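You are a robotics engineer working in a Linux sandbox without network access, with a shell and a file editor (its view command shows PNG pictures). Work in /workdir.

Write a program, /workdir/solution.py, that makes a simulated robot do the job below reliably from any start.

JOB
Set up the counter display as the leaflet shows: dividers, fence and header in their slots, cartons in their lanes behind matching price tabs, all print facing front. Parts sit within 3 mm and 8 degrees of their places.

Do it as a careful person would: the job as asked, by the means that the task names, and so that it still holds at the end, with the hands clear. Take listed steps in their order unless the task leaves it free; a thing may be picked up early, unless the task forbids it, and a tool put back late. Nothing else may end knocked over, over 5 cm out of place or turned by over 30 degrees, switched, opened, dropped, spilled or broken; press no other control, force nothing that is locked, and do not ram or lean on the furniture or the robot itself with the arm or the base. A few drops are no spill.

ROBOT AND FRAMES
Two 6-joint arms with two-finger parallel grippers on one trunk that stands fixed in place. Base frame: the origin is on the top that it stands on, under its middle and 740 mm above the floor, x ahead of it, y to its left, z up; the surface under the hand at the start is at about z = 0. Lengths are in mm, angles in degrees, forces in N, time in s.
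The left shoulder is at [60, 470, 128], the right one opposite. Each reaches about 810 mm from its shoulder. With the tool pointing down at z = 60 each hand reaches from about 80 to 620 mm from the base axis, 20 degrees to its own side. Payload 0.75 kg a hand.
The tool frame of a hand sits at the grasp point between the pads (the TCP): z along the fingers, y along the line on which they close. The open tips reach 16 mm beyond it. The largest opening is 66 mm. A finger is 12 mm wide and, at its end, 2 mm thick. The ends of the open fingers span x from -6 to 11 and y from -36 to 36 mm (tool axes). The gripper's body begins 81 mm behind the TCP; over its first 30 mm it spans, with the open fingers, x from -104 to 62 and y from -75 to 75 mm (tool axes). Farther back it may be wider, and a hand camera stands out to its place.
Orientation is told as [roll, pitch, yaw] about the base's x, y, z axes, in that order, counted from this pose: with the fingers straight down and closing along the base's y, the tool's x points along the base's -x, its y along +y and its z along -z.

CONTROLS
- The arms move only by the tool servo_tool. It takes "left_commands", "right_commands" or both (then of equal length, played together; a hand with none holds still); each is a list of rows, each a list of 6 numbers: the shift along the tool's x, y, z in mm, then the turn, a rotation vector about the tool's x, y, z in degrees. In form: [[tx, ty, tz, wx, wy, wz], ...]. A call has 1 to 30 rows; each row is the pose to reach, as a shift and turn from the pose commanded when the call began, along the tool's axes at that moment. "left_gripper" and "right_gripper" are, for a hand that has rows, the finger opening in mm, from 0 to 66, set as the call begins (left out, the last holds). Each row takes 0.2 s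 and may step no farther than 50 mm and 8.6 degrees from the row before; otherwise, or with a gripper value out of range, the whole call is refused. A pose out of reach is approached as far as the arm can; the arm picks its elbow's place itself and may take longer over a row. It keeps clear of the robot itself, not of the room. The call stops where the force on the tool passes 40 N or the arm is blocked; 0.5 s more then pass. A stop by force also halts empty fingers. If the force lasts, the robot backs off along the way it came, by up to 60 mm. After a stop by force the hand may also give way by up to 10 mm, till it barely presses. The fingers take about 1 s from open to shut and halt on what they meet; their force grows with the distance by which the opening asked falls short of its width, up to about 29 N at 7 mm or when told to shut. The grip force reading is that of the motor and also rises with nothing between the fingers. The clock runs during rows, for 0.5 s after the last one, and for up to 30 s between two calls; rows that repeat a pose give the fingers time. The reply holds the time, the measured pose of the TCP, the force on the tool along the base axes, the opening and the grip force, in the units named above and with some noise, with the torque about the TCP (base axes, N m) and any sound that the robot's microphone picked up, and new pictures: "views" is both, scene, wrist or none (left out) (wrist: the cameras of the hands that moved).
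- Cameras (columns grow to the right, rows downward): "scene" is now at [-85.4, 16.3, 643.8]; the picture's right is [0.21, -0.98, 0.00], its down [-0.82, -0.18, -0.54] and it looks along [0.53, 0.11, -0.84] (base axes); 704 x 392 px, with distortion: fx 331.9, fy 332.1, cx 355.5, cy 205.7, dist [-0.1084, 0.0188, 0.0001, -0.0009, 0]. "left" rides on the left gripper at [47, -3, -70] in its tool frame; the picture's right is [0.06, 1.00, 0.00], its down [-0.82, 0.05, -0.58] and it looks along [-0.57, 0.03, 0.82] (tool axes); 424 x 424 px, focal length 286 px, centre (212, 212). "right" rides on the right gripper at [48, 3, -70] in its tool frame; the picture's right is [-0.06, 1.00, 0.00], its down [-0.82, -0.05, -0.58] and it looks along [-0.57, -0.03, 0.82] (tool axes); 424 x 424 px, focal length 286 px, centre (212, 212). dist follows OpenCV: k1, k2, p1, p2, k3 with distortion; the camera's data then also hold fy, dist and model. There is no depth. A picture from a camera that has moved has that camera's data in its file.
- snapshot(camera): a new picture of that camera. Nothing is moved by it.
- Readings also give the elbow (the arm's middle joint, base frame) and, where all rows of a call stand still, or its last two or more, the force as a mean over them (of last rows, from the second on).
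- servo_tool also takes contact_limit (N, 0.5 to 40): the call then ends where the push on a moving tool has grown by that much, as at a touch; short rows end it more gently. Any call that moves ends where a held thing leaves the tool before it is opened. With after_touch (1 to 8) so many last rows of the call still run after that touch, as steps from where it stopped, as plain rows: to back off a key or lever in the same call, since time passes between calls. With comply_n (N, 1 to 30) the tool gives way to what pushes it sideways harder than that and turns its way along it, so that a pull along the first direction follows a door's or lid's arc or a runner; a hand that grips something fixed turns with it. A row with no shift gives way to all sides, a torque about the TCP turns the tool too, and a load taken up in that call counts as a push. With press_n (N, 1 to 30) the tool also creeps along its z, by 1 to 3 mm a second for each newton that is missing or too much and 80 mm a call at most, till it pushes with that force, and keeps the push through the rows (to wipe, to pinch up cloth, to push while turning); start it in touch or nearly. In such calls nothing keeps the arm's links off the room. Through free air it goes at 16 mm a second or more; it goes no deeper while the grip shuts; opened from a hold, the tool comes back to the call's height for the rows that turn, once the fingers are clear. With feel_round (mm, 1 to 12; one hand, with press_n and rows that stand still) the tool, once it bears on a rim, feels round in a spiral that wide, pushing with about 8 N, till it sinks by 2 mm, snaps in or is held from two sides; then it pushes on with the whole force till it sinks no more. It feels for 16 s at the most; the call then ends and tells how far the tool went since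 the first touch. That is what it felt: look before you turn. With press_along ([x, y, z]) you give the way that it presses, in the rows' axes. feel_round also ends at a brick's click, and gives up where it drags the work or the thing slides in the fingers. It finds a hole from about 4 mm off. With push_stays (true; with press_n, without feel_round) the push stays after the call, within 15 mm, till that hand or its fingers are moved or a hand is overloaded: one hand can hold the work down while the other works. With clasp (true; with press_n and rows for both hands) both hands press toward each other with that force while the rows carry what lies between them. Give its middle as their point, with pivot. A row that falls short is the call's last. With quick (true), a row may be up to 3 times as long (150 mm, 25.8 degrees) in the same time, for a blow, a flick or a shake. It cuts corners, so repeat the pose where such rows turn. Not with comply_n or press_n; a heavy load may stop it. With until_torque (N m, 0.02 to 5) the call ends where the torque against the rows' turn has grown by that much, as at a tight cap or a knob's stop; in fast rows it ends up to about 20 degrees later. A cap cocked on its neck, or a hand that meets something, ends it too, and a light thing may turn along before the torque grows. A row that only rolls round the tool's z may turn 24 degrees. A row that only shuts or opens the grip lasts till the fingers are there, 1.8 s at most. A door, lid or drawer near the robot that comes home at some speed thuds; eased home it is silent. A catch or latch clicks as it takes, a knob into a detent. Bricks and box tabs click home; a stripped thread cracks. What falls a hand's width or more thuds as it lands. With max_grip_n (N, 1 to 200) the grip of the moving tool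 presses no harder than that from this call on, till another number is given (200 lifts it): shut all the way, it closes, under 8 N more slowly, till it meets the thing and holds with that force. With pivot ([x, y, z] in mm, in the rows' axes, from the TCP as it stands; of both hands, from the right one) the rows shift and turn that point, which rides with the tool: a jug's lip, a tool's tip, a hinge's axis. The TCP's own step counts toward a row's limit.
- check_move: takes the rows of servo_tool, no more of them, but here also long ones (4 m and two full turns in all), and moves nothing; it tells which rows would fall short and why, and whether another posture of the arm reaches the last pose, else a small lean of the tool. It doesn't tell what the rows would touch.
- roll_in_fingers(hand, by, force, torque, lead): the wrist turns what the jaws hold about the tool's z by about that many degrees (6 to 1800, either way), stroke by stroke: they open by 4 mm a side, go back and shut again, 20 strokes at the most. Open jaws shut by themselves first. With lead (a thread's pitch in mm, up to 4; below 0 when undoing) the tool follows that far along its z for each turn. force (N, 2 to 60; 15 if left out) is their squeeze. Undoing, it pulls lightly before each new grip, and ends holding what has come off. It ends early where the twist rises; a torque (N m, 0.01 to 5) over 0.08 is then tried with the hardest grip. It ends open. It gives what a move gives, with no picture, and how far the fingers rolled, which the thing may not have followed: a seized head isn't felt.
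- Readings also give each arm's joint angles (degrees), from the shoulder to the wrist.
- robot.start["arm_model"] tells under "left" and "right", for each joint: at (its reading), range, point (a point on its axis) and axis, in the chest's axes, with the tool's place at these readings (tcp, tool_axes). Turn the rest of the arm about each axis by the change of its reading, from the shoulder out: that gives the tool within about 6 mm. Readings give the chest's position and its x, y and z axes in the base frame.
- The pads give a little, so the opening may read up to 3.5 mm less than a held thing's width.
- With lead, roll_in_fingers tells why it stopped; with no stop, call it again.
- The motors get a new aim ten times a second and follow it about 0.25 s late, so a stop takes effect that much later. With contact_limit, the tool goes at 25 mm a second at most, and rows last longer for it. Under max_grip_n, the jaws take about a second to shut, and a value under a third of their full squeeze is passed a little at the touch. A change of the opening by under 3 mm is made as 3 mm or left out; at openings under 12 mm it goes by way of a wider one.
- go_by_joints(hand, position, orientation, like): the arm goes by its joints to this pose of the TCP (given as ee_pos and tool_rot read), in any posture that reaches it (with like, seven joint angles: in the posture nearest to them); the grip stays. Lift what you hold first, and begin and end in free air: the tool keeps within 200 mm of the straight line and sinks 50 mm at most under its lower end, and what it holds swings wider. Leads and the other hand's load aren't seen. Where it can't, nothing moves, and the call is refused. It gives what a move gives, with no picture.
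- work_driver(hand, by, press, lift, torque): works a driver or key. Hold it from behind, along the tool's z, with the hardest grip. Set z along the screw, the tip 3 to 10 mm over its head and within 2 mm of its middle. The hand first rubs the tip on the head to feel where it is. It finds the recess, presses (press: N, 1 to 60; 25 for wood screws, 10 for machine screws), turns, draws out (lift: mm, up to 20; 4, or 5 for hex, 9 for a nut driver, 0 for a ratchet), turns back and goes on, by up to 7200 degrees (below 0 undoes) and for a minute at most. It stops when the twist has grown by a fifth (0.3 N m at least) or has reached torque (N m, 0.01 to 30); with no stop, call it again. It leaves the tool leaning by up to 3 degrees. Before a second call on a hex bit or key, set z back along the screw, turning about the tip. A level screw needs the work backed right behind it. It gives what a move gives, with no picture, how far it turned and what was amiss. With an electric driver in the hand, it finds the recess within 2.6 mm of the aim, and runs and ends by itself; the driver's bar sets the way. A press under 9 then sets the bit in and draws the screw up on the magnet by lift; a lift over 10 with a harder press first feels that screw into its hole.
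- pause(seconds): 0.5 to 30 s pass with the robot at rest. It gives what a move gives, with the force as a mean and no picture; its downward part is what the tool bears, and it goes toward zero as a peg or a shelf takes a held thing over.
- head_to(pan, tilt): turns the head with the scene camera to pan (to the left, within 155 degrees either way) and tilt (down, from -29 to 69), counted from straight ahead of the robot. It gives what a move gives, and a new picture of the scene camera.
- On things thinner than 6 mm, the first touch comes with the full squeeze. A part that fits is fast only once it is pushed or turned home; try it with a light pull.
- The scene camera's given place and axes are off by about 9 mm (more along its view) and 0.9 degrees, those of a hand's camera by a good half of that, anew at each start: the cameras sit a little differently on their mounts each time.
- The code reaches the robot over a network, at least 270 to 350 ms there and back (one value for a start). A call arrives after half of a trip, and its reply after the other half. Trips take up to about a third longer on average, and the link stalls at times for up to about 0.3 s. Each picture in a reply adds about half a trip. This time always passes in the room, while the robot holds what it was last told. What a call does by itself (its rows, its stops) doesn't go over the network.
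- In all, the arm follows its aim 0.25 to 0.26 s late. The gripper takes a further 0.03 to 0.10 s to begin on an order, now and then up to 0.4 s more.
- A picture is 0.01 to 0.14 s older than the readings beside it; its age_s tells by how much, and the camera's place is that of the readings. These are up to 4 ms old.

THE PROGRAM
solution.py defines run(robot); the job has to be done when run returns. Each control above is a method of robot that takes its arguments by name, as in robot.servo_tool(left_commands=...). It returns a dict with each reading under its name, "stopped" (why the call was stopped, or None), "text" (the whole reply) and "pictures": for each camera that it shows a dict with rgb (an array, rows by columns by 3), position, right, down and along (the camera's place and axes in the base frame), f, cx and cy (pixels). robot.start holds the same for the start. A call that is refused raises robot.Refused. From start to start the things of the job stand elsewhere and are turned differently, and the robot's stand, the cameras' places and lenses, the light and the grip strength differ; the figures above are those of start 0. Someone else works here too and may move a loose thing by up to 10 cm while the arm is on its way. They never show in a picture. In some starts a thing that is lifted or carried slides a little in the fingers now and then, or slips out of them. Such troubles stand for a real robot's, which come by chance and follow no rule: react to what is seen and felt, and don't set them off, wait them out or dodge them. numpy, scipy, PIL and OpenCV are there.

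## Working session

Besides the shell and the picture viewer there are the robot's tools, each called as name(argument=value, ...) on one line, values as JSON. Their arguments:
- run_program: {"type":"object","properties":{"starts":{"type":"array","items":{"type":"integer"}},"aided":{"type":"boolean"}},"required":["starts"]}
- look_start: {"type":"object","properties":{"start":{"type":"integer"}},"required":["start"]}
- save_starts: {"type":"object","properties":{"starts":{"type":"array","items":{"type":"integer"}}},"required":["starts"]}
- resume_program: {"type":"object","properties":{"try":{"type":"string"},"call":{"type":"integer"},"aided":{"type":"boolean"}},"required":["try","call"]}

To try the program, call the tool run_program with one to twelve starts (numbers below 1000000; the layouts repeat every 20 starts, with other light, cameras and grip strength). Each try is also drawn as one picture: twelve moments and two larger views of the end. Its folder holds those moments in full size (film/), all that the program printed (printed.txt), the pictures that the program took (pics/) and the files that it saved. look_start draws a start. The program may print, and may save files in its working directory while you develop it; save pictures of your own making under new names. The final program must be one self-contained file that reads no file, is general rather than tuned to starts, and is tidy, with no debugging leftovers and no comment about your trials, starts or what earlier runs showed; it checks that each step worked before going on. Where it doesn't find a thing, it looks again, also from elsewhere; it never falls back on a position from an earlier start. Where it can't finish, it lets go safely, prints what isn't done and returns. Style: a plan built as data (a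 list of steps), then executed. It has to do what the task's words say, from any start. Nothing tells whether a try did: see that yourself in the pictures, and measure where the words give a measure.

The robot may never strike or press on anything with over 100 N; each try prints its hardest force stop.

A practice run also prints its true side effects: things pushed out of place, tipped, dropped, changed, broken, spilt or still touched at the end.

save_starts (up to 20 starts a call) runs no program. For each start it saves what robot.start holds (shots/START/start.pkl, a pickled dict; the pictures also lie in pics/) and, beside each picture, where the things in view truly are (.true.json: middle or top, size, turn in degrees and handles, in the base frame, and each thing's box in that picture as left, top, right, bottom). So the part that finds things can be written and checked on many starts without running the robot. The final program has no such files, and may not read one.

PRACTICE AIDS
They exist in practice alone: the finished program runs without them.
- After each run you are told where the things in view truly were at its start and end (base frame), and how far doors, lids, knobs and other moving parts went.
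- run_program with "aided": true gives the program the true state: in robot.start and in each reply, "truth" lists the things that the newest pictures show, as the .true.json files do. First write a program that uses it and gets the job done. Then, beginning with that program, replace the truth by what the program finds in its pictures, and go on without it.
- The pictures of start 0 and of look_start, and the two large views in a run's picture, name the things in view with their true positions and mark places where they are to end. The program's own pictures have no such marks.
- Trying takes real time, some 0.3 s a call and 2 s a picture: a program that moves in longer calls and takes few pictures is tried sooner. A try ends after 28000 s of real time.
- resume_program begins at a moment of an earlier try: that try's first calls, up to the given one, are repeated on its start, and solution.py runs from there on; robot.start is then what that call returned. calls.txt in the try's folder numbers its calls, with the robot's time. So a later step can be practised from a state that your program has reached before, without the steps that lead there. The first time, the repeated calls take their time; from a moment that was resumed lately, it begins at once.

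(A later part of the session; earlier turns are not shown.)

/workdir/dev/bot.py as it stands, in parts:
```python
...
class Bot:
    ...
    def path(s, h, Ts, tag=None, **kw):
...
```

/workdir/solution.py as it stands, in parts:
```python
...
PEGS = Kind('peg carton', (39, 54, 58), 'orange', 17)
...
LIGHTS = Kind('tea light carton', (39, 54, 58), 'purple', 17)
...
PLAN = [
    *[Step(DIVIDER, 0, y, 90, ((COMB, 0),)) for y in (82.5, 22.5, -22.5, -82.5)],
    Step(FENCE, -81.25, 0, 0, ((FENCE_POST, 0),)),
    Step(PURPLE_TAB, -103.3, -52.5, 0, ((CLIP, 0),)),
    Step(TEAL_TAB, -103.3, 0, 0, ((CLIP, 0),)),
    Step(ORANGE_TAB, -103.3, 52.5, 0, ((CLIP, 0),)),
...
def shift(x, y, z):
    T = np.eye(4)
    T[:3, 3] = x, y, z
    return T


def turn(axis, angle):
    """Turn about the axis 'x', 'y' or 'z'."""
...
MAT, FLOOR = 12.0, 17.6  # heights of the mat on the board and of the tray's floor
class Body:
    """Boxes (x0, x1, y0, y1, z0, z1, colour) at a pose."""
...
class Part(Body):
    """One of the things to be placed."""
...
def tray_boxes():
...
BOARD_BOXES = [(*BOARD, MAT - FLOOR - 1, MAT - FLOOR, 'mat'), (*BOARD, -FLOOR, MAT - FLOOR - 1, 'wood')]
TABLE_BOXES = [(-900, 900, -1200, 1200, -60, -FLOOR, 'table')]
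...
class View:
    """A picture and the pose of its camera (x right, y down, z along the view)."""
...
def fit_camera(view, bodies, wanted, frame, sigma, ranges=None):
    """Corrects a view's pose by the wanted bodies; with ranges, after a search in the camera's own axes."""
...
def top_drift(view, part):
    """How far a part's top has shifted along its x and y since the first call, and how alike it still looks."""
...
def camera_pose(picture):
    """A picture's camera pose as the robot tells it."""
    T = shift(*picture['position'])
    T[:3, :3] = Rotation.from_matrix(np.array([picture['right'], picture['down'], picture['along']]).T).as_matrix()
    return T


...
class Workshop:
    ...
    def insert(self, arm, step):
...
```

```bash
cd /workdir/dev && cat > backcarton.py <<'EOF'
import sys, io, contextlib; sys.path.insert(0,'/workdir')
from solution import *
import glob, json
with contextlib.redirect_stdout(io.StringIO()):
    from ends030 import E, P
for s,t in E.items():
    G=[np.array(g.split(),float).reshape(-1,2) for g in t.split('|')]
    a=np.vstack([np.array(P[i])[:len(G[i])] for i in range(4)]); b=np.vstack(G[:4])
    A,B=a-a.mean(0),b-b.mean(0); th=np.arctan2((A[:,0]*B[:,1]-A[:,1]*B[:,0]).sum(),(A*B).sum())
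    R=np.array([[np.cos(th),-np.sin(th)],[np.sin(th),np.cos(th)]]); c=b.mean(0)-R@a.mean(0)
    T=shift(*c,FLOOR)@turn('z',np.degrees(th))
    f=sorted(glob.glob(f'/workdir/runs/030_start{s}/pics/*_scene.json'))[-1]
    p=json.load(open(f)); p['rgb']=cv2.imread(f[:-4]+'png')[...,::-1]
    view=View(p,camera_pose(p))
    tray,board,table=Body(tray_boxes(),T),Body(BOARD_BOXES,T),Body(TABLE_BOXES,T)
    parts=[Part(st.kind,T@shift(st.x,st.y,st.kind.size[2]/2)@turn('z',st.yaw)) for st in PLAN]
    bodies=[table,board,tray]+parts
    fit=fit_camera(view,bodies,[tray]+parts,T,(12,12,12,1,1,1),((24,2),(24,2),0,0,0,(2,1)))
    out=[]
    for kind,lane,g in ((PEGS,52.5,G[4]),(LIGHTS,-52.5,G[6])):
        loc=(g-c)@R
        mid=Part(kind,T@shift(*loc[0],29)); top_drift(view,mid)
        for k,x in ((1,-40.3),(2,40.3)):
            q=Part(kind,T@shift(x,lane,29)); q.top=mid.top
            d,l=top_drift(view,q)
            true='(%.1f %.1f)'%tuple(loc[k]-(x,lane)) if k<len(loc) else '   ?'
            out.append('%s %+.1f %+.1f %s'%('fb'[k-1]+kind.colour[0],*d,true))
    print(s,'%.2f'%fit.share,' | '.join(out))
EOF
python backcarton.py
```

```text
528 0.65 fo -1.0 +1.0 (-1.0 1.4) | bo -2.0 -1.0 (-1.6 -0.6) | fp -1.5 +1.0 (-1.0 0.4) | bp -1.5 +0.0    ?
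529 0.53 fo -1.0 +1.0 (-0.9 1.3) | bo -1.0 +1.5 (-1.5 1.0) | fp +0.0 +0.5 (-0.3 0.3) | bp +0.5 +0.0    ?
530 0.65 fo -1.5 +1.0 (-1.3 0.4) | bo +0.0 +1.0 (1.1 1.2) | fp -1.5 -1.0 (-1.6 -0.6) | bp +0.5 -0.5    ?
531 0.64 fo -0.5 +0.0 (-1.1 0.3) | bo +0.5 -1.0 (0.3 -1.1) | fp -2.0 +0.5 (-1.6 1.3) | bp +0.5 -0.5    ?
532 0.65 fo -2.0 +1.0 (-0.8 1.3) | bo -0.5 +1.0 (0.6 0.3) | fp -2.5 -0.5 (-1.8 -0.7) | bp +0.0 -0.5    ?
533 0.63 fo -1.5 +0.0 (-1.4 0.1) | bo +0.5 -0.5 (1.0 -1.3) | fp -1.5 +1.0 (-0.9 1.1) | bp -0.5 -0.5    ?
534 0.67 fo -1.5 +0.0 (-1.5 0.9) | bo -0.5 -0.5 (-0.1 0.3) | fp -1.5 -0.5 (-2.0 -1.1) | bp -0.5 -1.0 (-0.6 -0.7)
535 0.64 fo -1.0 -1.0 (-1.1 -1.4) | bo +0.0 +1.0 (-0.6 0.3) | fp -1.0 +1.5 (-1.4 0.6) | bp +0.5 +0.5    ?
536 0.66 fo -1.5 -0.5 (-0.8 -0.1) | bo +0.0 -1.0 (1.5 -1.2) | fp -1.5 +1.0 (-1.1 0.9) | bp +0.0 +0.5 (0.3 0.8)
537 0.60 fo -0.5 -0.5 (-0.8 -0.4) | bo +0.5 -0.5 (0.6 -0.6) | fp +0.5 +0.0 (-0.0 -0.4) | bp +0.5 -1.0    ?
538 0.61 fo -0.5 -0.5 (-0.2 0.1) | bo +1.5 +0.0 (1.2 -0.4) | fp -2.0 +0.0 (-1.6 0.1) | bp -1.0 +0.5    ?
539 0.63 fo -1.0 +1.0 (-1.3 1.4) | bo +0.0 -1.0 (-0.9 -0.8) | fp -1.5 +0.0 (-1.6 -0.6) | bp +0.5 +1.0    ?
```

```bash
cd /workdir && md5sum solution.py && python - <<'EOF'
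import cv2, glob, numpy as np
tiles=[]
for s in (528,534,536):
    fs=sorted(glob.glob(f'/workdir/runs/030_start{s}/pics/*_scene.png'))
    im=cv2.imread(fs[-1]); b,g,r=[im[...,i].astype(int) for i in range(3)]
    m=((b>g+15)&(r>g+5)&(b>60)); m[:, :250]=0; m[:,480:]=0; m[:110]=0
    ys,xs=np.nonzero(m); cx,cy=int(np.median(xs))-28,int(np.median(ys))+8
    col=[]
    for f in (fs[len(fs)//2],fs[-1]):
        t=cv2.resize(cv2.imread(f)[cy-56:cy+56,cx-60:cx+60],None,fx=3.6,fy=3.6,interpolation=cv2.INTER_CUBIC)
        cv2.putText(t,f'{s} {f[-13:-10]}',(4,18),0,0.6,(0,0,255),2); col.append(t)
    tiles.append(np.vstack(col))
cv2.imwrite('/workdir/pics/f.png',np.hstack(tiles))
EOF
```

```text
f49dbf42f7c5c325a45c73c93084ac7a  solution.py
```

View /workdir/pics/f.png

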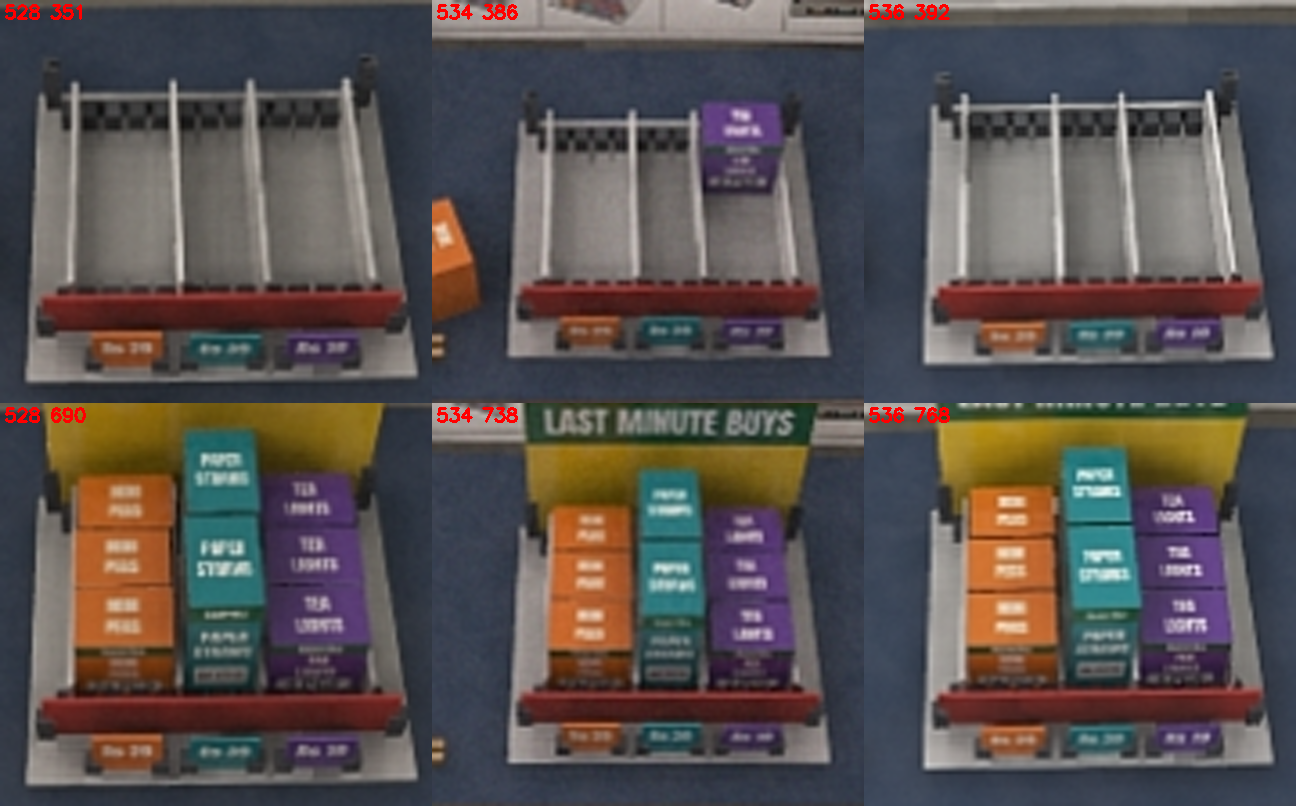

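run_program(starts=[540,541,542,543,544,545,546,547])

```text
start 540: the program ran to its end; ended at 1263 s after 615 calls; force stops 0; side effects: none; picture: runs/031_start540/film.png
truly, at the start (base frame, mm): lane divider middle [320.0, -165.0, 30.0], turned 0.0 degrees; lane divider middle [320.0, -220.0, 30.0], turned 0.0 degrees; lane divider middle [320.0, -275.0, 30.0], turned 0.0 degrees; lane divider middle [320.0, -330.0, 30.0], turned 0.0 degrees; front fence middle [195.0, -250.0, 30.0], turned -90.0 degrees; header panel middle [441.0, -280.0, 82.0], turned -90.0 degrees; orange price tab middle [190.0, 345.0, 28.0], turned -90.0 degrees; peg carton middle [262.0, 350.0, 41.0], turned -87.0 degrees; peg carton middle [262.0, 262.0, 41.0], turned -92.0 degrees; peg carton middle [262.0, 174.0, 41.0], turned -89.0 degrees; teal price tab middle [190.0, 260.0, 28.0], turned -90.0 degrees; straw carton middle [422.0, 350.0, 60.0], turned -92.0 degrees; straw carton middle [422.0, 262.0, 60.0], turned -89.0 degrees; purple price tab middle [190.0, 175.0, 28.0], turned -90.0 degrees; tea light carton middle [340.0, 350.0, 41.0], turned -89.0 degrees; tea light carton middle [340.0, 262.0, 41.0], turned -87.0 degrees
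truly, at the end (base frame, mm): lane divider middle [295.0, 87.0, 36.0], turned 0.0 degrees; lane divider middle [296.0, 28.0, 36.0], turned 0.0 degrees; lane divider middle [295.0, -17.0, 36.0], turned 0.0 degrees; lane divider middle [295.0, -78.0, 36.0], turned 0.0 degrees; front fence middle [214.0, 6.0, 36.0], turned -90.0 degrees; header panel middle [378.0, 6.0, 88.0], turned -90.0 degrees; orange price tab middle [192.0, 57.0, 34.0], turned -90.0 degrees; peg carton middle [296.0, 57.0, 47.0], turned -90.0 degrees; peg carton middle [254.0, 58.0, 47.0], turned -90.0 degrees; peg carton middle [336.0, 57.0, 47.0], turned -90.0 degrees; teal price tab middle [192.0, 5.0, 34.0], turned -90.0 degrees; straw carton middle [266.0, 6.0, 66.0], turned -90.0 degrees; straw carton middle [327.0, 5.0, 66.0], turned -90.0 degrees; purple price tab middle [191.0, -48.0, 34.0], turned -90.0 degrees; tea light carton middle [295.0, -47.0, 47.0], turned -90.0 degrees; tea light carton middle [254.0, -48.0, 47.0], turned -90.0 degrees

start 541: the program ran to its end; ended at 1616 s after 742 calls; force stops 0; side effects: none; picture: runs/031_start541/film.png
truly, at the start (base frame, mm): lane divider middle [370.0, -215.0, 30.0], turned 0.0 degrees; lane divider middle [370.0, -270.0, 30.0], turned 0.0 degrees; lane divider middle [370.0, -325.0, 30.0], turned 0.0 degrees; lane divider middle [370.0, -380.0, 30.0], turned 0.0 degrees; front fence middle [245.0, -300.0, 30.0], turned -90.0 degrees; header panel middle [491.0, -330.0, 82.0], turned -90.0 degrees; orange price tab middle [240.0, 295.0, 28.0], turned -90.0 degrees; peg carton middle [312.0, 300.0, 41.0], turned -87.0 degrees; peg carton middle [312.0, 212.0, 41.0], turned -92.0 degrees;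 peg carton middle [312.0, 124.0, 41.0], turned -89.0 degrees; teal price tab middle [240.0, 210.0, 28.0], turned -90.0 degrees; straw carton middle [472.0, 300.0, 60.0], turned -92.0 degrees; straw carton middle [472.0, 212.0, 60.0], turned -89.0 degrees; purple price tab middle [240.0, 125.0, 28.0], turned -90.0 degrees; tea light carton middle [390.0, 300.0, 41.0], turned -89.0 degrees; tea light carton middle [390.0, 212.0, 41.0], turned -87.0 degrees
truly, at the end (base frame, mm): lane divider middle [344.0, 38.0, 36.0], turned 0.0 degrees; lane divider middle [344.0, -22.0, 36.0], turned 0.0 degrees; front fence middle [262.0, -44.0, 36.0], turned -90.0 degrees; header panel middle [426.0, -45.0, 88.0], turned -90.0 degrees; orange price tab middle [241.0, 7.0, 34.0], turned -90.0 degrees; peg carton middle [343.0, 8.0, 47.0], turned -90.0 degrees; peg carton middle [385.0, 7.0, 47.0], turned -90.0 degrees; peg carton middle [302.0, 7.0, 47.0], turned -90.0 degrees; teal price tab middle [239.0, -45.0, 34.0], turned -90.0 degrees; straw carton middle [313.0, -46.0, 66.0], turned -91.0 degrees; straw carton middle [374.0, -45.0, 66.0], turned -91.0 degrees; purple price tab middle [240.0, -98.0, 34.0], turned -90.0 degrees; tea light carton middle [343.0, -98.0, 47.0], turned -90.0 degrees; tea light carton middle [302.0, -98.0, 47.0], turned -90.0 degrees; tea light carton middle [383.0, -98.0, 47.0], turned -91.0 degrees; blue t-shirt middle [365.0, 549.0, 28.0], its own corners (two of the hem, then the upper outer ends) [[302.0, 567.0, 2.0], [330.0, 480.0, 2.0], [361.0, 453.0, 1.0], [321.0, 631.0, 1.0]], the middle of its top edge [464.0, 528.0, 2.0], 20% lying open

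start 542: the program ran to its end; ended at 1424 s after 509 calls; force stops 0; side effects: none; picture: runs/031_start542/film.png
truly, at the start (base frame, mm): lane divider middle [370.0, -215.0, 30.0], turned 0.0 degrees; lane divider middle [370.0, -270.0, 30.0], turned 0.0 degrees; lane divider middle [370.0, -325.0, 30.0], turned 0.0 degrees; lane divider middle [370.0, -380.0, 30.0], turned 0.0 degrees; front fence middle [245.0, -300.0, 30.0], turned -90.0 degrees; header panel middle [491.0, -330.0, 82.0], turned -90.0 degrees; orange price tab middle [240.0, 295.0, 28.0], turned -90.0 degrees; peg carton middle [312.0, 300.0, 41.0], turned -87.0 degrees; peg carton middle [312.0, 212.0, 41.0], turned -92.0 degrees; peg carton middle [312.0, 124.0, 41.0], turned -89.0 degrees; teal price tab middle [240.0, 210.0, 28.0], turned -90.0 degrees; straw carton middle [472.0, 300.0, 60.0], turned -92.0 degrees; straw carton middle [472.0, 212.0, 60.0], turned -89.0 degrees; purple price tab middle [240.0, 125.0, 28.0], turned -90.0 degrees; tea light carton middle [390.0, 300.0, 41.0], turned -89.0 degrees; tea light carton middle [390.0, 212.0, 41.0], turned -87.0 degrees
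truly, at the end (base frame, mm): lane divider middle [345.0, 38.0, 36.0], turned 0.0 degrees; lane divider middle [345.0, -22.0, 36.0], turned 0.0 degrees; lane divider middle [345.0, -67.0, 36.0], turned 0.0 degrees; lane divider middle [346.0, -127.0, 36.0], turned 0.0 degrees; front fence middle [264.0, -45.0, 36.0], turned -90.0 degrees; header panel middle [490.0, -330.0, 82.0], turned -90.0 degrees; orange price tab middle [240.0, 295.0, 28.0], turned -90.0 degrees; peg carton middle [314.0, 300.0, 41.0], turned -85.0 degrees; peg carton middle [122.0, -27.0, 20.0], turned 91.0 degrees; peg carton middle [312.0, 124.0, 41.0], turned -89.0 degrees; teal price tab middle [243.0, -45.0, 34.0], turned -90.0 degrees; straw carton middle [472.0, 300.0, 60.0], turned -92.0 degrees; straw carton middle [472.0, 212.0, 60.0], turned -89.0 degrees; purple price tab middle [241.0, -98.0, 34.0], turned -90.0 degrees; tea light carton middle [390.0, 300.0, 41.0], turned -89.0 degrees; tea light carton middle [390.0, 212.0, 41.0], turned -87.0 degrees
the divider did not go all the way down; trying again
the orange tab is not where it was; trying again
the orange tab is not where it was; trying again
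no clear way for the left arm
the orange tab is not where it was; trying again
no clear way for the left arm
the orange tab is not where it was; trying again
no clear way for the left arm
the orange tab is not where it was; trying again
no clear way for the left arm
the orange tab is not where it was; trying again
no clear way for the left arm
the orange tab is not where it was; trying again
no clear way for the left arm
the orange tab is not where it was; trying again
no clear way for the left arm
the orange tab is not where it was; trying again
no clear way for the left arm
the orange tab is not where it was; trying again
no clear way for the left arm
the right arm stopped: stopped in row 8 (left hand): the held thing left the tool; the commanded pose is now the measured one; trying again
no clear way for the left arm
the orange tab slipped out of the fingers; trying again
the orange tab is not where it was; trying again
the orange tab is not where it was; trying again
the orange tab is not where it was; trying again
the orange tab is not where it was; trying again
Not done: the orange tab at x = -103.3, y = 52.5 in the tray.
Not done: the tea light carton at x = 41.2, y = -52.5 in the tray.
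Not done: the tea light carton at x = -41.2, y = -52.5 in the tray.
Not done: the tea light carton at x = 0.5, y = -52.5 in the tray.
Not done: the peg carton at x = 41.2, y = 52.5 in the tray.
Not done: the peg carton at x = -41.2, y = 52.5 in the tray.
Not done: the peg carton at x = 0.5, y = 52.5 in the tray.
Not done: the straw carton at x = 31.2, y = 0 in the tray.
Not done: the straw carton at x = -29.8, y = 0 in the tray.
Not done: the header at x = 82.3, y = 0 in the tray.

start 543: the program ran to its end; ended at 1507 s after 716 calls; force stops 0; side effects: none; picture: runs/031_start543/film.png
truly, at the start (base frame, mm): lane divider middle [370.0, -215.0, 30.0], turned 0.0 degrees; lane divider middle [370.0, -270.0, 30.0], turned 0.0 degrees; lane divider middle [370.0, -325.0, 30.0], turned 0.0 degrees; lane divider middle [370.0, -380.0, 30.0], turned 0.0 degrees; front fence middle [245.0, -300.0, 30.0], turned -90.0 degrees; header panel middle [491.0, -330.0, 82.0], turned -90.0 degrees; orange price tab middle [240.0, 295.0, 28.0], turned -90.0 degrees; peg carton middle [312.0, 300.0, 41.0], turned -87.0 degrees; peg carton middle [312.0, 212.0, 41.0], turned -92.0 degrees; peg carton middle [292.0, 121.0, 41.0], turned 124.0 degrees; teal price tab middle [240.0, 210.0, 28.0], turned -90.0 degrees; straw carton middle [472.0, 300.0, 60.0], turned -92.0 degrees; straw carton middle [472.0, 212.0, 60.0], turned -89.0 degrees; purple price tab middle [240.0, 125.0, 28.0], turned -90.0 degrees; tea light carton middle [390.0, 300.0, 41.0], turned -89.0 degrees; tea light carton middle [390.0, 212.0, 41.0], turned -87.0 degrees
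truly, at the end (base frame, mm): lane divider middle [342.0, 37.0, 36.0], turned 0.0 degrees; lane divider middle [343.0, -24.0, 36.0], turned 0.0 degrees; lane divider middle [343.0, -68.0, 36.0], turned 0.0 degrees; lane divider middle [342.0, -129.0, 36.0], turned 0.0 degrees; front fence middle [261.0, -45.0, 36.0], turned -90.0 degrees; header panel middle [425.0, -46.0, 88.0], turned -90.0 degrees; orange price tab middle [240.0, 7.0, 34.0], turned -91.0 degrees; peg carton middle [343.0, 7.0, 47.0], turned -90.0 degrees; peg carton middle [301.0, 6.0, 47.0], turned -90.0 degrees; peg carton middle [384.0, 5.0, 47.0], turned -90.0 degrees; teal price tab middle [240.0, -46.0, 34.0], turned -90.0 degrees; straw carton middle [311.0, -45.0, 66.0], turned -90.0 degrees; straw carton middle [372.0, -46.0, 66.0], turned -91.0 degrees; purple price tab middle [239.0, -98.0, 34.0], turned -90.0 degrees; tea light carton middle [341.0, -99.0, 47.0], turned -90.0 degrees; tea light carton middle [301.0, -98.0, 47.0], turned -90.0 degrees
the peg carton is off its place; trying again

start 544: the program ran to its end; ended at 1422 s after 643 calls; force stops 0; side effects: none; picture: runs/031_start544/film.png
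truly, at the start (base frame, mm): lane divider middle [370.0, -215.0, 30.0], turned 0.0 degrees; lane divider middle [370.0, -270.0, 30.0], turned 0.0 degrees; lane divider middle [370.0, -325.0, 30.0], turned 0.0 degrees; lane divider middle [370.0, -380.0, 30.0], turned 0.0 degrees; front fence middle [245.0, -300.0, 30.0], turned -90.0 degrees; header panel middle [494.0, -330.0, 82.0], turned -90.0 degrees; orange price tab middle [240.0, 295.0, 28.0], turned -90.0 degrees; peg carton middle [310.0, 309.0, 41.0], turned 87.0 degrees; peg carton middle [312.0, 212.0, 41.0], turned -92.0 degrees; peg carton middle [312.0, 124.0, 41.0], turned -89.0 degrees; teal price tab middle [240.0, 210.0, 28.0], turned -90.0 degrees; straw carton middle [472.0, 300.0, 60.0], turned -92.0 degrees; straw carton middle [472.0, 212.0, 60.0], turned -89.0 degrees; purple price tab middle [240.0, 125.0, 28.0], turned -90.0 degrees; tea light carton middle [390.0, 300.0, 41.0], turned -89.0 degrees; tea light carton middle [390.0, 212.0, 41.0], turned -87.0 degrees
truly, at the end (base frame, mm): lane divider middle [346.0, 38.0, 36.0], turned 0.0 degrees; lane divider middle [346.0, -23.0, 36.0], turned 0.0 degrees; lane divider middle [346.0, -67.0, 36.0], turned 0.0 degrees; front fence middle [264.0, -46.0, 36.0], turned -90.0 degrees; header panel middle [426.0, -45.0, 88.0], turned -90.0 degrees; orange price tab middle [242.0, 7.0, 34.0], turned -90.0 degrees; peg carton middle [345.0, 7.0, 47.0], turned -90.0 degrees; peg carton middle [304.0, 8.0, 47.0], turned -90.0 degrees; peg carton middle [386.0, 9.0, 47.0], turned -90.0 degrees; teal price tab middle [243.0, -46.0, 34.0], turned -90.0 degrees; straw carton middle [315.0, -45.0, 66.0], turned -90.0 degrees; straw carton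 middle [376.0, -45.0, 66.0], turned -90.0 degrees; purple price tab middle [242.0, -98.0, 34.0], turned -90.0 degrees; tea light carton middle [345.0, -98.0, 47.0], turned -90.0 degrees; tea light carton middle [304.0, -98.0, 47.0], turned -90.0 degrees; tea light carton middle [386.0, -98.0, 47.0], turned -90.0 degrees

start 545: the program ran to its end; ended at 1425 s after 681 calls; force stops 0; side effects: none; picture: runs/031_start545/film.png
truly, at the start (base frame, mm): lane divider middle [370.0, -215.0, 30.0], turned 0.0 degrees; lane divider middle [370.0, -270.0, 30.0], turned 0.0 degrees; lane divider middle [370.0, -325.0, 30.0], turned 0.0 degrees; lane divider middle [370.0, -380.0, 30.0], turned 0.0 degrees; front fence middle [245.0, -300.0, 30.0], turned -90.0 degrees; header panel middle [491.0, -330.0, 82.0], turned -90.0 degrees; orange price tab middle [240.0, 295.0, 28.0], turned -90.0 degrees; peg carton middle [312.0, 300.0, 41.0], turned -87.0 degrees; peg carton middle [312.0, 212.0, 41.0], turned -92.0 degrees; peg carton middle [301.0, 126.0, 41.0], turned 29.0 degrees; teal price tab middle [240.0, 210.0, 28.0], turned -90.0 degrees; straw carton middle [472.0, 300.0, 60.0], turned -92.0 degrees; straw carton middle [472.0, 212.0, 60.0], turned -89.0 degrees; purple price tab middle [240.0, 125.0, 28.0], turned -90.0 degrees; tea light carton middle [390.0, 300.0, 41.0], turned -89.0 degrees; tea light carton middle [390.0, 212.0, 41.0], turned -87.0 degrees
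truly, at the end (base frame, mm): lane divider middle [344.0, 37.0, 36.0], turned 0.0 degrees; lane divider middle [344.0, -23.0, 36.0], turned 0.0 degrees; lane divider middle [343.0, -68.0, 36.0], turned 0.0 degrees; lane divider middle [344.0, -128.0, 36.0], turned 0.0 degrees; front fence middle [263.0, -46.0, 36.0], turned -90.0 degrees; header panel middle [425.0, -45.0, 88.0], turned -90.0 degrees; orange price tab middle [241.0, 7.0, 34.0], turned -90.0 degrees; peg carton middle [344.0, 8.0, 47.0], turned -91.0 degrees; peg carton middle [303.0, 6.0, 47.0], turned -90.0 degrees; peg carton middle [385.0, 6.0, 47.0], turned -90.0 degrees; teal price tab middle [241.0, -46.0, 34.0], turned -90.0 degrees; straw carton middle [313.0, -44.0, 66.0], turned -90.0 degrees; straw carton middle [375.0, -45.0, 66.0], turned -90.0 degrees; purple price tab middle [240.0, -98.0, 34.0], turned -90.0 degrees; tea light carton middle [344.0, -99.0, 47.0], turned -90.0 degrees; tea light carton middle [303.0, -98.0, 47.0], turned -90.0 degrees

start 546: the program ran to its end; ended at 1444 s after 685 calls; force stops 0; side effects: none; picture: runs/031_start546/film.png
truly, at the start (base frame, mm): lane divider middle [370.0, -215.0, 30.0], turned 0.0 degrees; lane divider middle [370.0, -270.0, 30.0], turned 0.0 degrees; lane divider middle [370.0, -325.0, 30.0], turned 0.0 degrees; lane divider middle [370.0, -380.0, 30.0], turned 0.0 degrees; front fence middle [245.0, -300.0, 30.0], turned -90.0 degrees; header panel middle [491.0, -330.0, 82.0], turned -90.0 degrees; orange price tab middle [240.0, 295.0, 28.0], turned -90.0 degrees; peg carton middle [312.0, 300.0, 41.0], turned -87.0 degrees; peg carton middle [312.0, 212.0, 41.0], turned -92.0 degrees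; peg carton middle [312.0, 124.0, 41.0], turned -89.0 degrees; teal price tab middle [240.0, 210.0, 28.0], turned -90.0 degrees; straw carton middle [472.0, 300.0, 60.0], turned -92.0 degrees; straw carton middle [472.0, 212.0, 60.0], turned -89.0 degrees; purple price tab middle [240.0, 125.0, 28.0], turned -90.0 degrees; tea light carton middle [390.0, 300.0, 41.0], turned -89.0 degrees; tea light carton middle [390.0, 212.0, 41.0], turned -87.0 degrees
truly, at the end (base frame, mm): lane divider middle [344.0, 38.0, 36.0], turned 0.0 degrees; lane divider middle [344.0, -22.0, 36.0], turned 0.0 degrees; lane divider middle [344.0, -67.0, 36.0], turned 0.0 degrees; lane divider middle [343.0, -127.0, 36.0], turned 0.0 degrees; front fence middle [263.0, -44.0, 36.0], turned -90.0 degrees; header panel middle [425.0, -45.0, 88.0], turned -90.0 degrees; orange price tab middle [240.0, 8.0, 34.0], turned -90.0 degrees; peg carton middle [343.0, 8.0, 47.0], turned -90.0 degrees; peg carton middle [303.0, 7.0, 47.0], turned -90.0 degrees; peg carton middle [383.0, 9.0, 47.0], turned -90.0 degrees; teal price tab middle [241.0, -45.0, 34.0], turned -90.0 degrees; straw carton middle [312.0, -43.0, 66.0], turned -90.0 degrees; straw carton middle [374.0, -44.0, 66.0], turned -91.0 degrees; purple price tab middle [240.0, -97.0, 34.0], turned -90.0 degrees; tea light carton middle [343.0, -97.0, 47.0], turned -90.0 degrees; tea light carton middle [302.0, -96.0, 47.0], turned -91.0 degrees

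start 547: the program ran to its end; ended at 1394 s after 651 calls; force stops 0; side effects: none; picture: runs/031_start547/film.png
truly, at the start (base frame, mm): lane divider middle [370.0, -215.0, 30.0], turned 0.0 degrees; lane divider middle [370.0, -270.0, 30.0], turned 0.0 degrees; lane divider middle [370.0, -325.0, 30.0], turned 0.0 degrees; lane divider middle [370.0, -380.0, 30.0], turned 0.0 degrees; front fence middle [245.0, -300.0, 30.0], turned -90.0 degrees; header panel middle [491.0, -330.0, 82.0], turned -90.0 degrees; orange price tab middle [240.0, 295.0, 28.0], turned -90.0 degrees; peg carton middle [312.0, 300.0, 41.0], turned -87.0 degrees; peg carton middle [312.0, 212.0, 41.0], turned -92.0 degrees; peg carton middle [312.0, 124.0, 41.0], turned -89.0 degrees; teal price tab middle [240.0, 210.0, 28.0], turned -90.0 degrees; straw carton middle [472.0, 300.0, 60.0], turned -92.0 degrees; straw carton middle [472.0, 212.0, 60.0], turned -89.0 degrees; purple price tab middle [240.0, 125.0, 28.0], turned -90.0 degrees; tea light carton middle [390.0, 300.0, 41.0], turned -89.0 degrees; tea light carton middle [390.0, 212.0, 41.0], turned -87.0 degrees
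truly, at the end (base frame, mm): lane divider middle [344.0, 38.0, 36.0], turned 0.0 degrees; lane divider middle [344.0, -23.0, 36.0], turned 0.0 degrees; lane divider middle [344.0, -68.0, 36.0], turned 0.0 degrees; front fence middle [263.0, -44.0, 36.0], turned -90.0 degrees; header panel middle [427.0, -45.0, 88.0], turned -90.0 degrees; orange price tab middle [240.0, 7.0, 34.0], turned -90.0 degrees; peg carton middle [343.0, 8.0, 47.0], turned -90.0 degrees; peg carton middle [303.0, 9.0, 47.0], turned -90.0 degrees; peg carton middle [385.0, 8.0, 47.0], turned -90.0 degrees; teal price tab middle [241.0, -45.0, 34.0], turned -90.0 degrees; straw carton middle [314.0, -44.0, 66.0], turned -90.0 degrees; straw carton middle [375.0, -44.0, 66.0], turned -90.0 degrees; purple price tab middle [241.0, -98.0, 34.0], turned -90.0 degrees; tea light carton middle [343.0, -98.0, 47.0], turned -90.0 degrees; tea light carton middle [302.0, -98.0, 47.0], turned -90.0 degrees; tea light carton middle [385.0, -98.0, 47.0], turned -90.0 degrees
```

View /workdir/runs/031_start542/film.png

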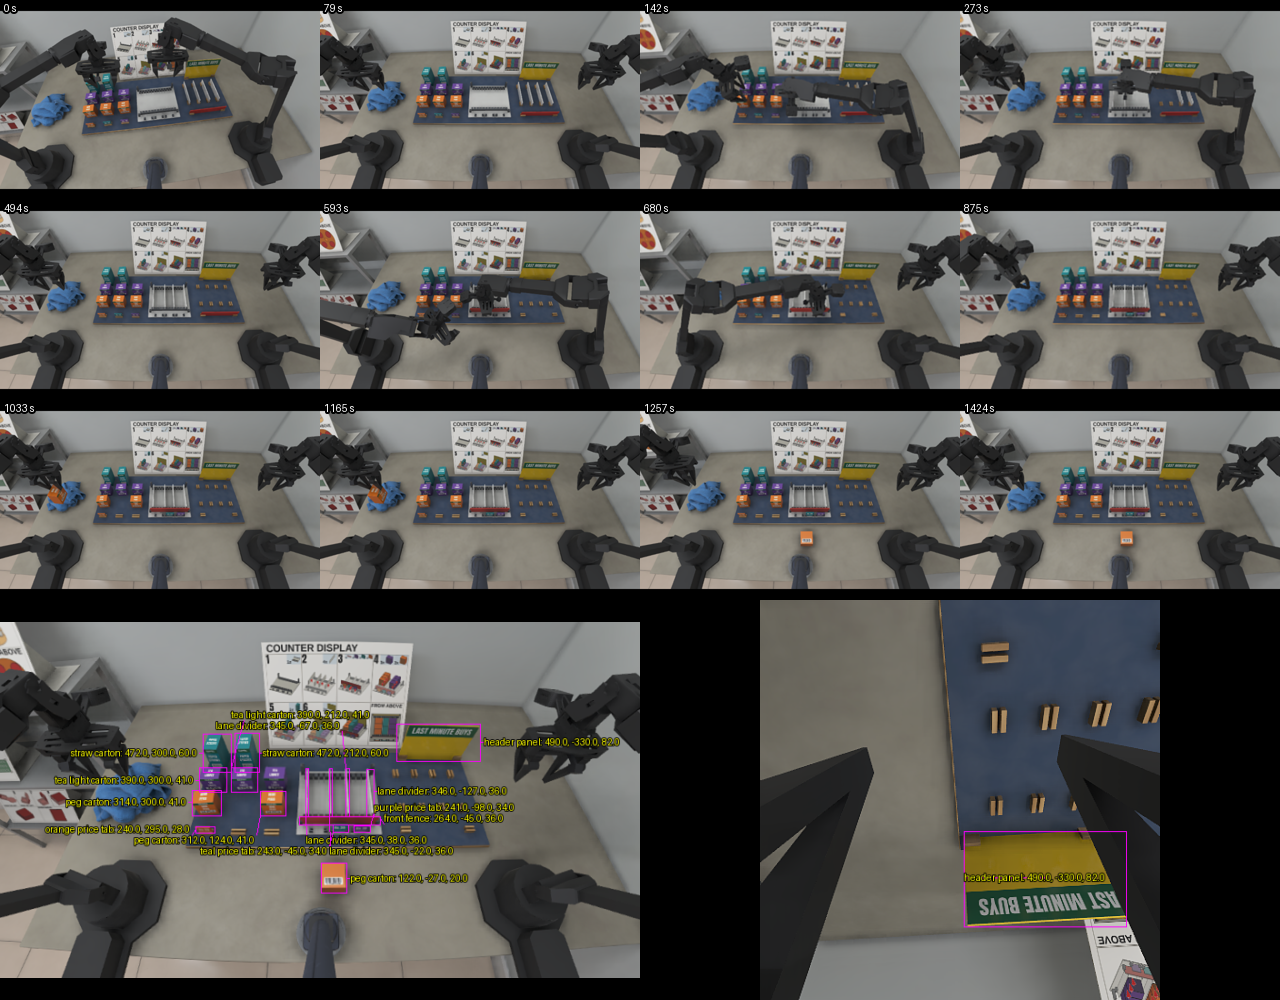

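```bash
cd /workdir; ls runs/031_start542/pics | grep png | sed 's/.png//; s/_left/L/; s/_right/R/; s/_scene/S/' | tr '\n' ' ' | cut -c 700-; echo; sed -n '300,345p' runs/031_start542/calls.txt | tr '\n' ';'
```

```text
 388L 390L 392L 394L 396L 400L 405S 408L 410L 412L 414L 416L 421L 423L 435R 439S 442R 445S 448R 451S 454R 457S 460R 463S 466R 469S 473R 477S 480R 483S 486R 493S 496R 499R 502R 508S 511R 514R 517R 524S 527R 530R 533R 539S 542R 545R 548R 

300 705.3 s servo_tool;301 708.2 s servo_tool;302 710.7 s servo_tool;303 715.5 s servo_tool;304 720.7 s servo_tool;305 722.0 s servo_tool;306 722.3 s snapshot;307 723.0 s snapshot;308 724.4 s servo_tool;309 725.7 s servo_tool;310 732.6 s servo_tool;311 739.3 s servo_tool;312 739.6 s snapshot;313 740.3 s snapshot;314 741.9 s servo_tool;315 742.3 s snapshot;316 742.9 s snapshot;317 744.5 s servo_tool;318 751.4 s servo_tool;319 758.1 s servo_tool;320 758.5 s snapshot;321 759.1 s snapshot;322 761.8 s servo_tool;323 762.2 s snapshot;324 762.9 s snapshot;325 765.1 s servo_tool;326 767.2 s servo_tool;327 767.5 s snapshot;328 768.2 s snapshot;329 773.5 s servo_tool;330 778.7 s servo_tool;331 779.0 s snapshot;332 787.0 s servo_tool;333 788.9 s servo_tool;334 789.3 s snapshot;335 793.4 s servo_tool;336 793.8 s snapshot;337 799.6 s servo_tool;338 800.0 s snapshot;339 805.3 s servo_tool;340 805.8 s snapshot;341 809.7 s servo_tool;342 810.1 s snapshot;343 818.2 s servo_tool;344 825.1 s servo_tool;345 826.2 s servo_tool;
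```

```bash
cd /workdir && ls runs/031_start542/pics | grep png | sed 's/.png//; s/_left/L/; s/_right/R/; s/_scene/S/' | tr '\n' ' ' | cut -c 560-760; python - <<'EOF'
import cv2, glob, numpy as np, os
fs=[f for f in sorted(glob.glob('/workdir/runs/031_start542/pics/*t.png')) if 366<=int(os.path.basename(f)[:3])<=446][:20]
ims=[]
for f in fs:
    im=cv2.resize(cv2.imread(f),(280,280)); cv2.putText(im,os.path.basename(f)[:-4],(4,16),0,0.5,(0,255,255),1); ims.append(im)
while len(ims)%5: ims.append(ims[0]*0)
cv2.imwrite('/workdir/pics/f.png',np.vstack([np.hstack(ims[i:i+5]) for i in range(0,len(ims),5)]))
EOF
```

```text
 318L 319R 321L 322R 325R 326L 330S 332L 334L 336L 345L 347R 352L 353R 355L 356R 360L 361R 364L 365R 368R 369L 372S 375L 377L 379L 381L 383L 388L 390L 392L 394L 396L 400L 405S 408L 410L 412L 414L 416L 
```

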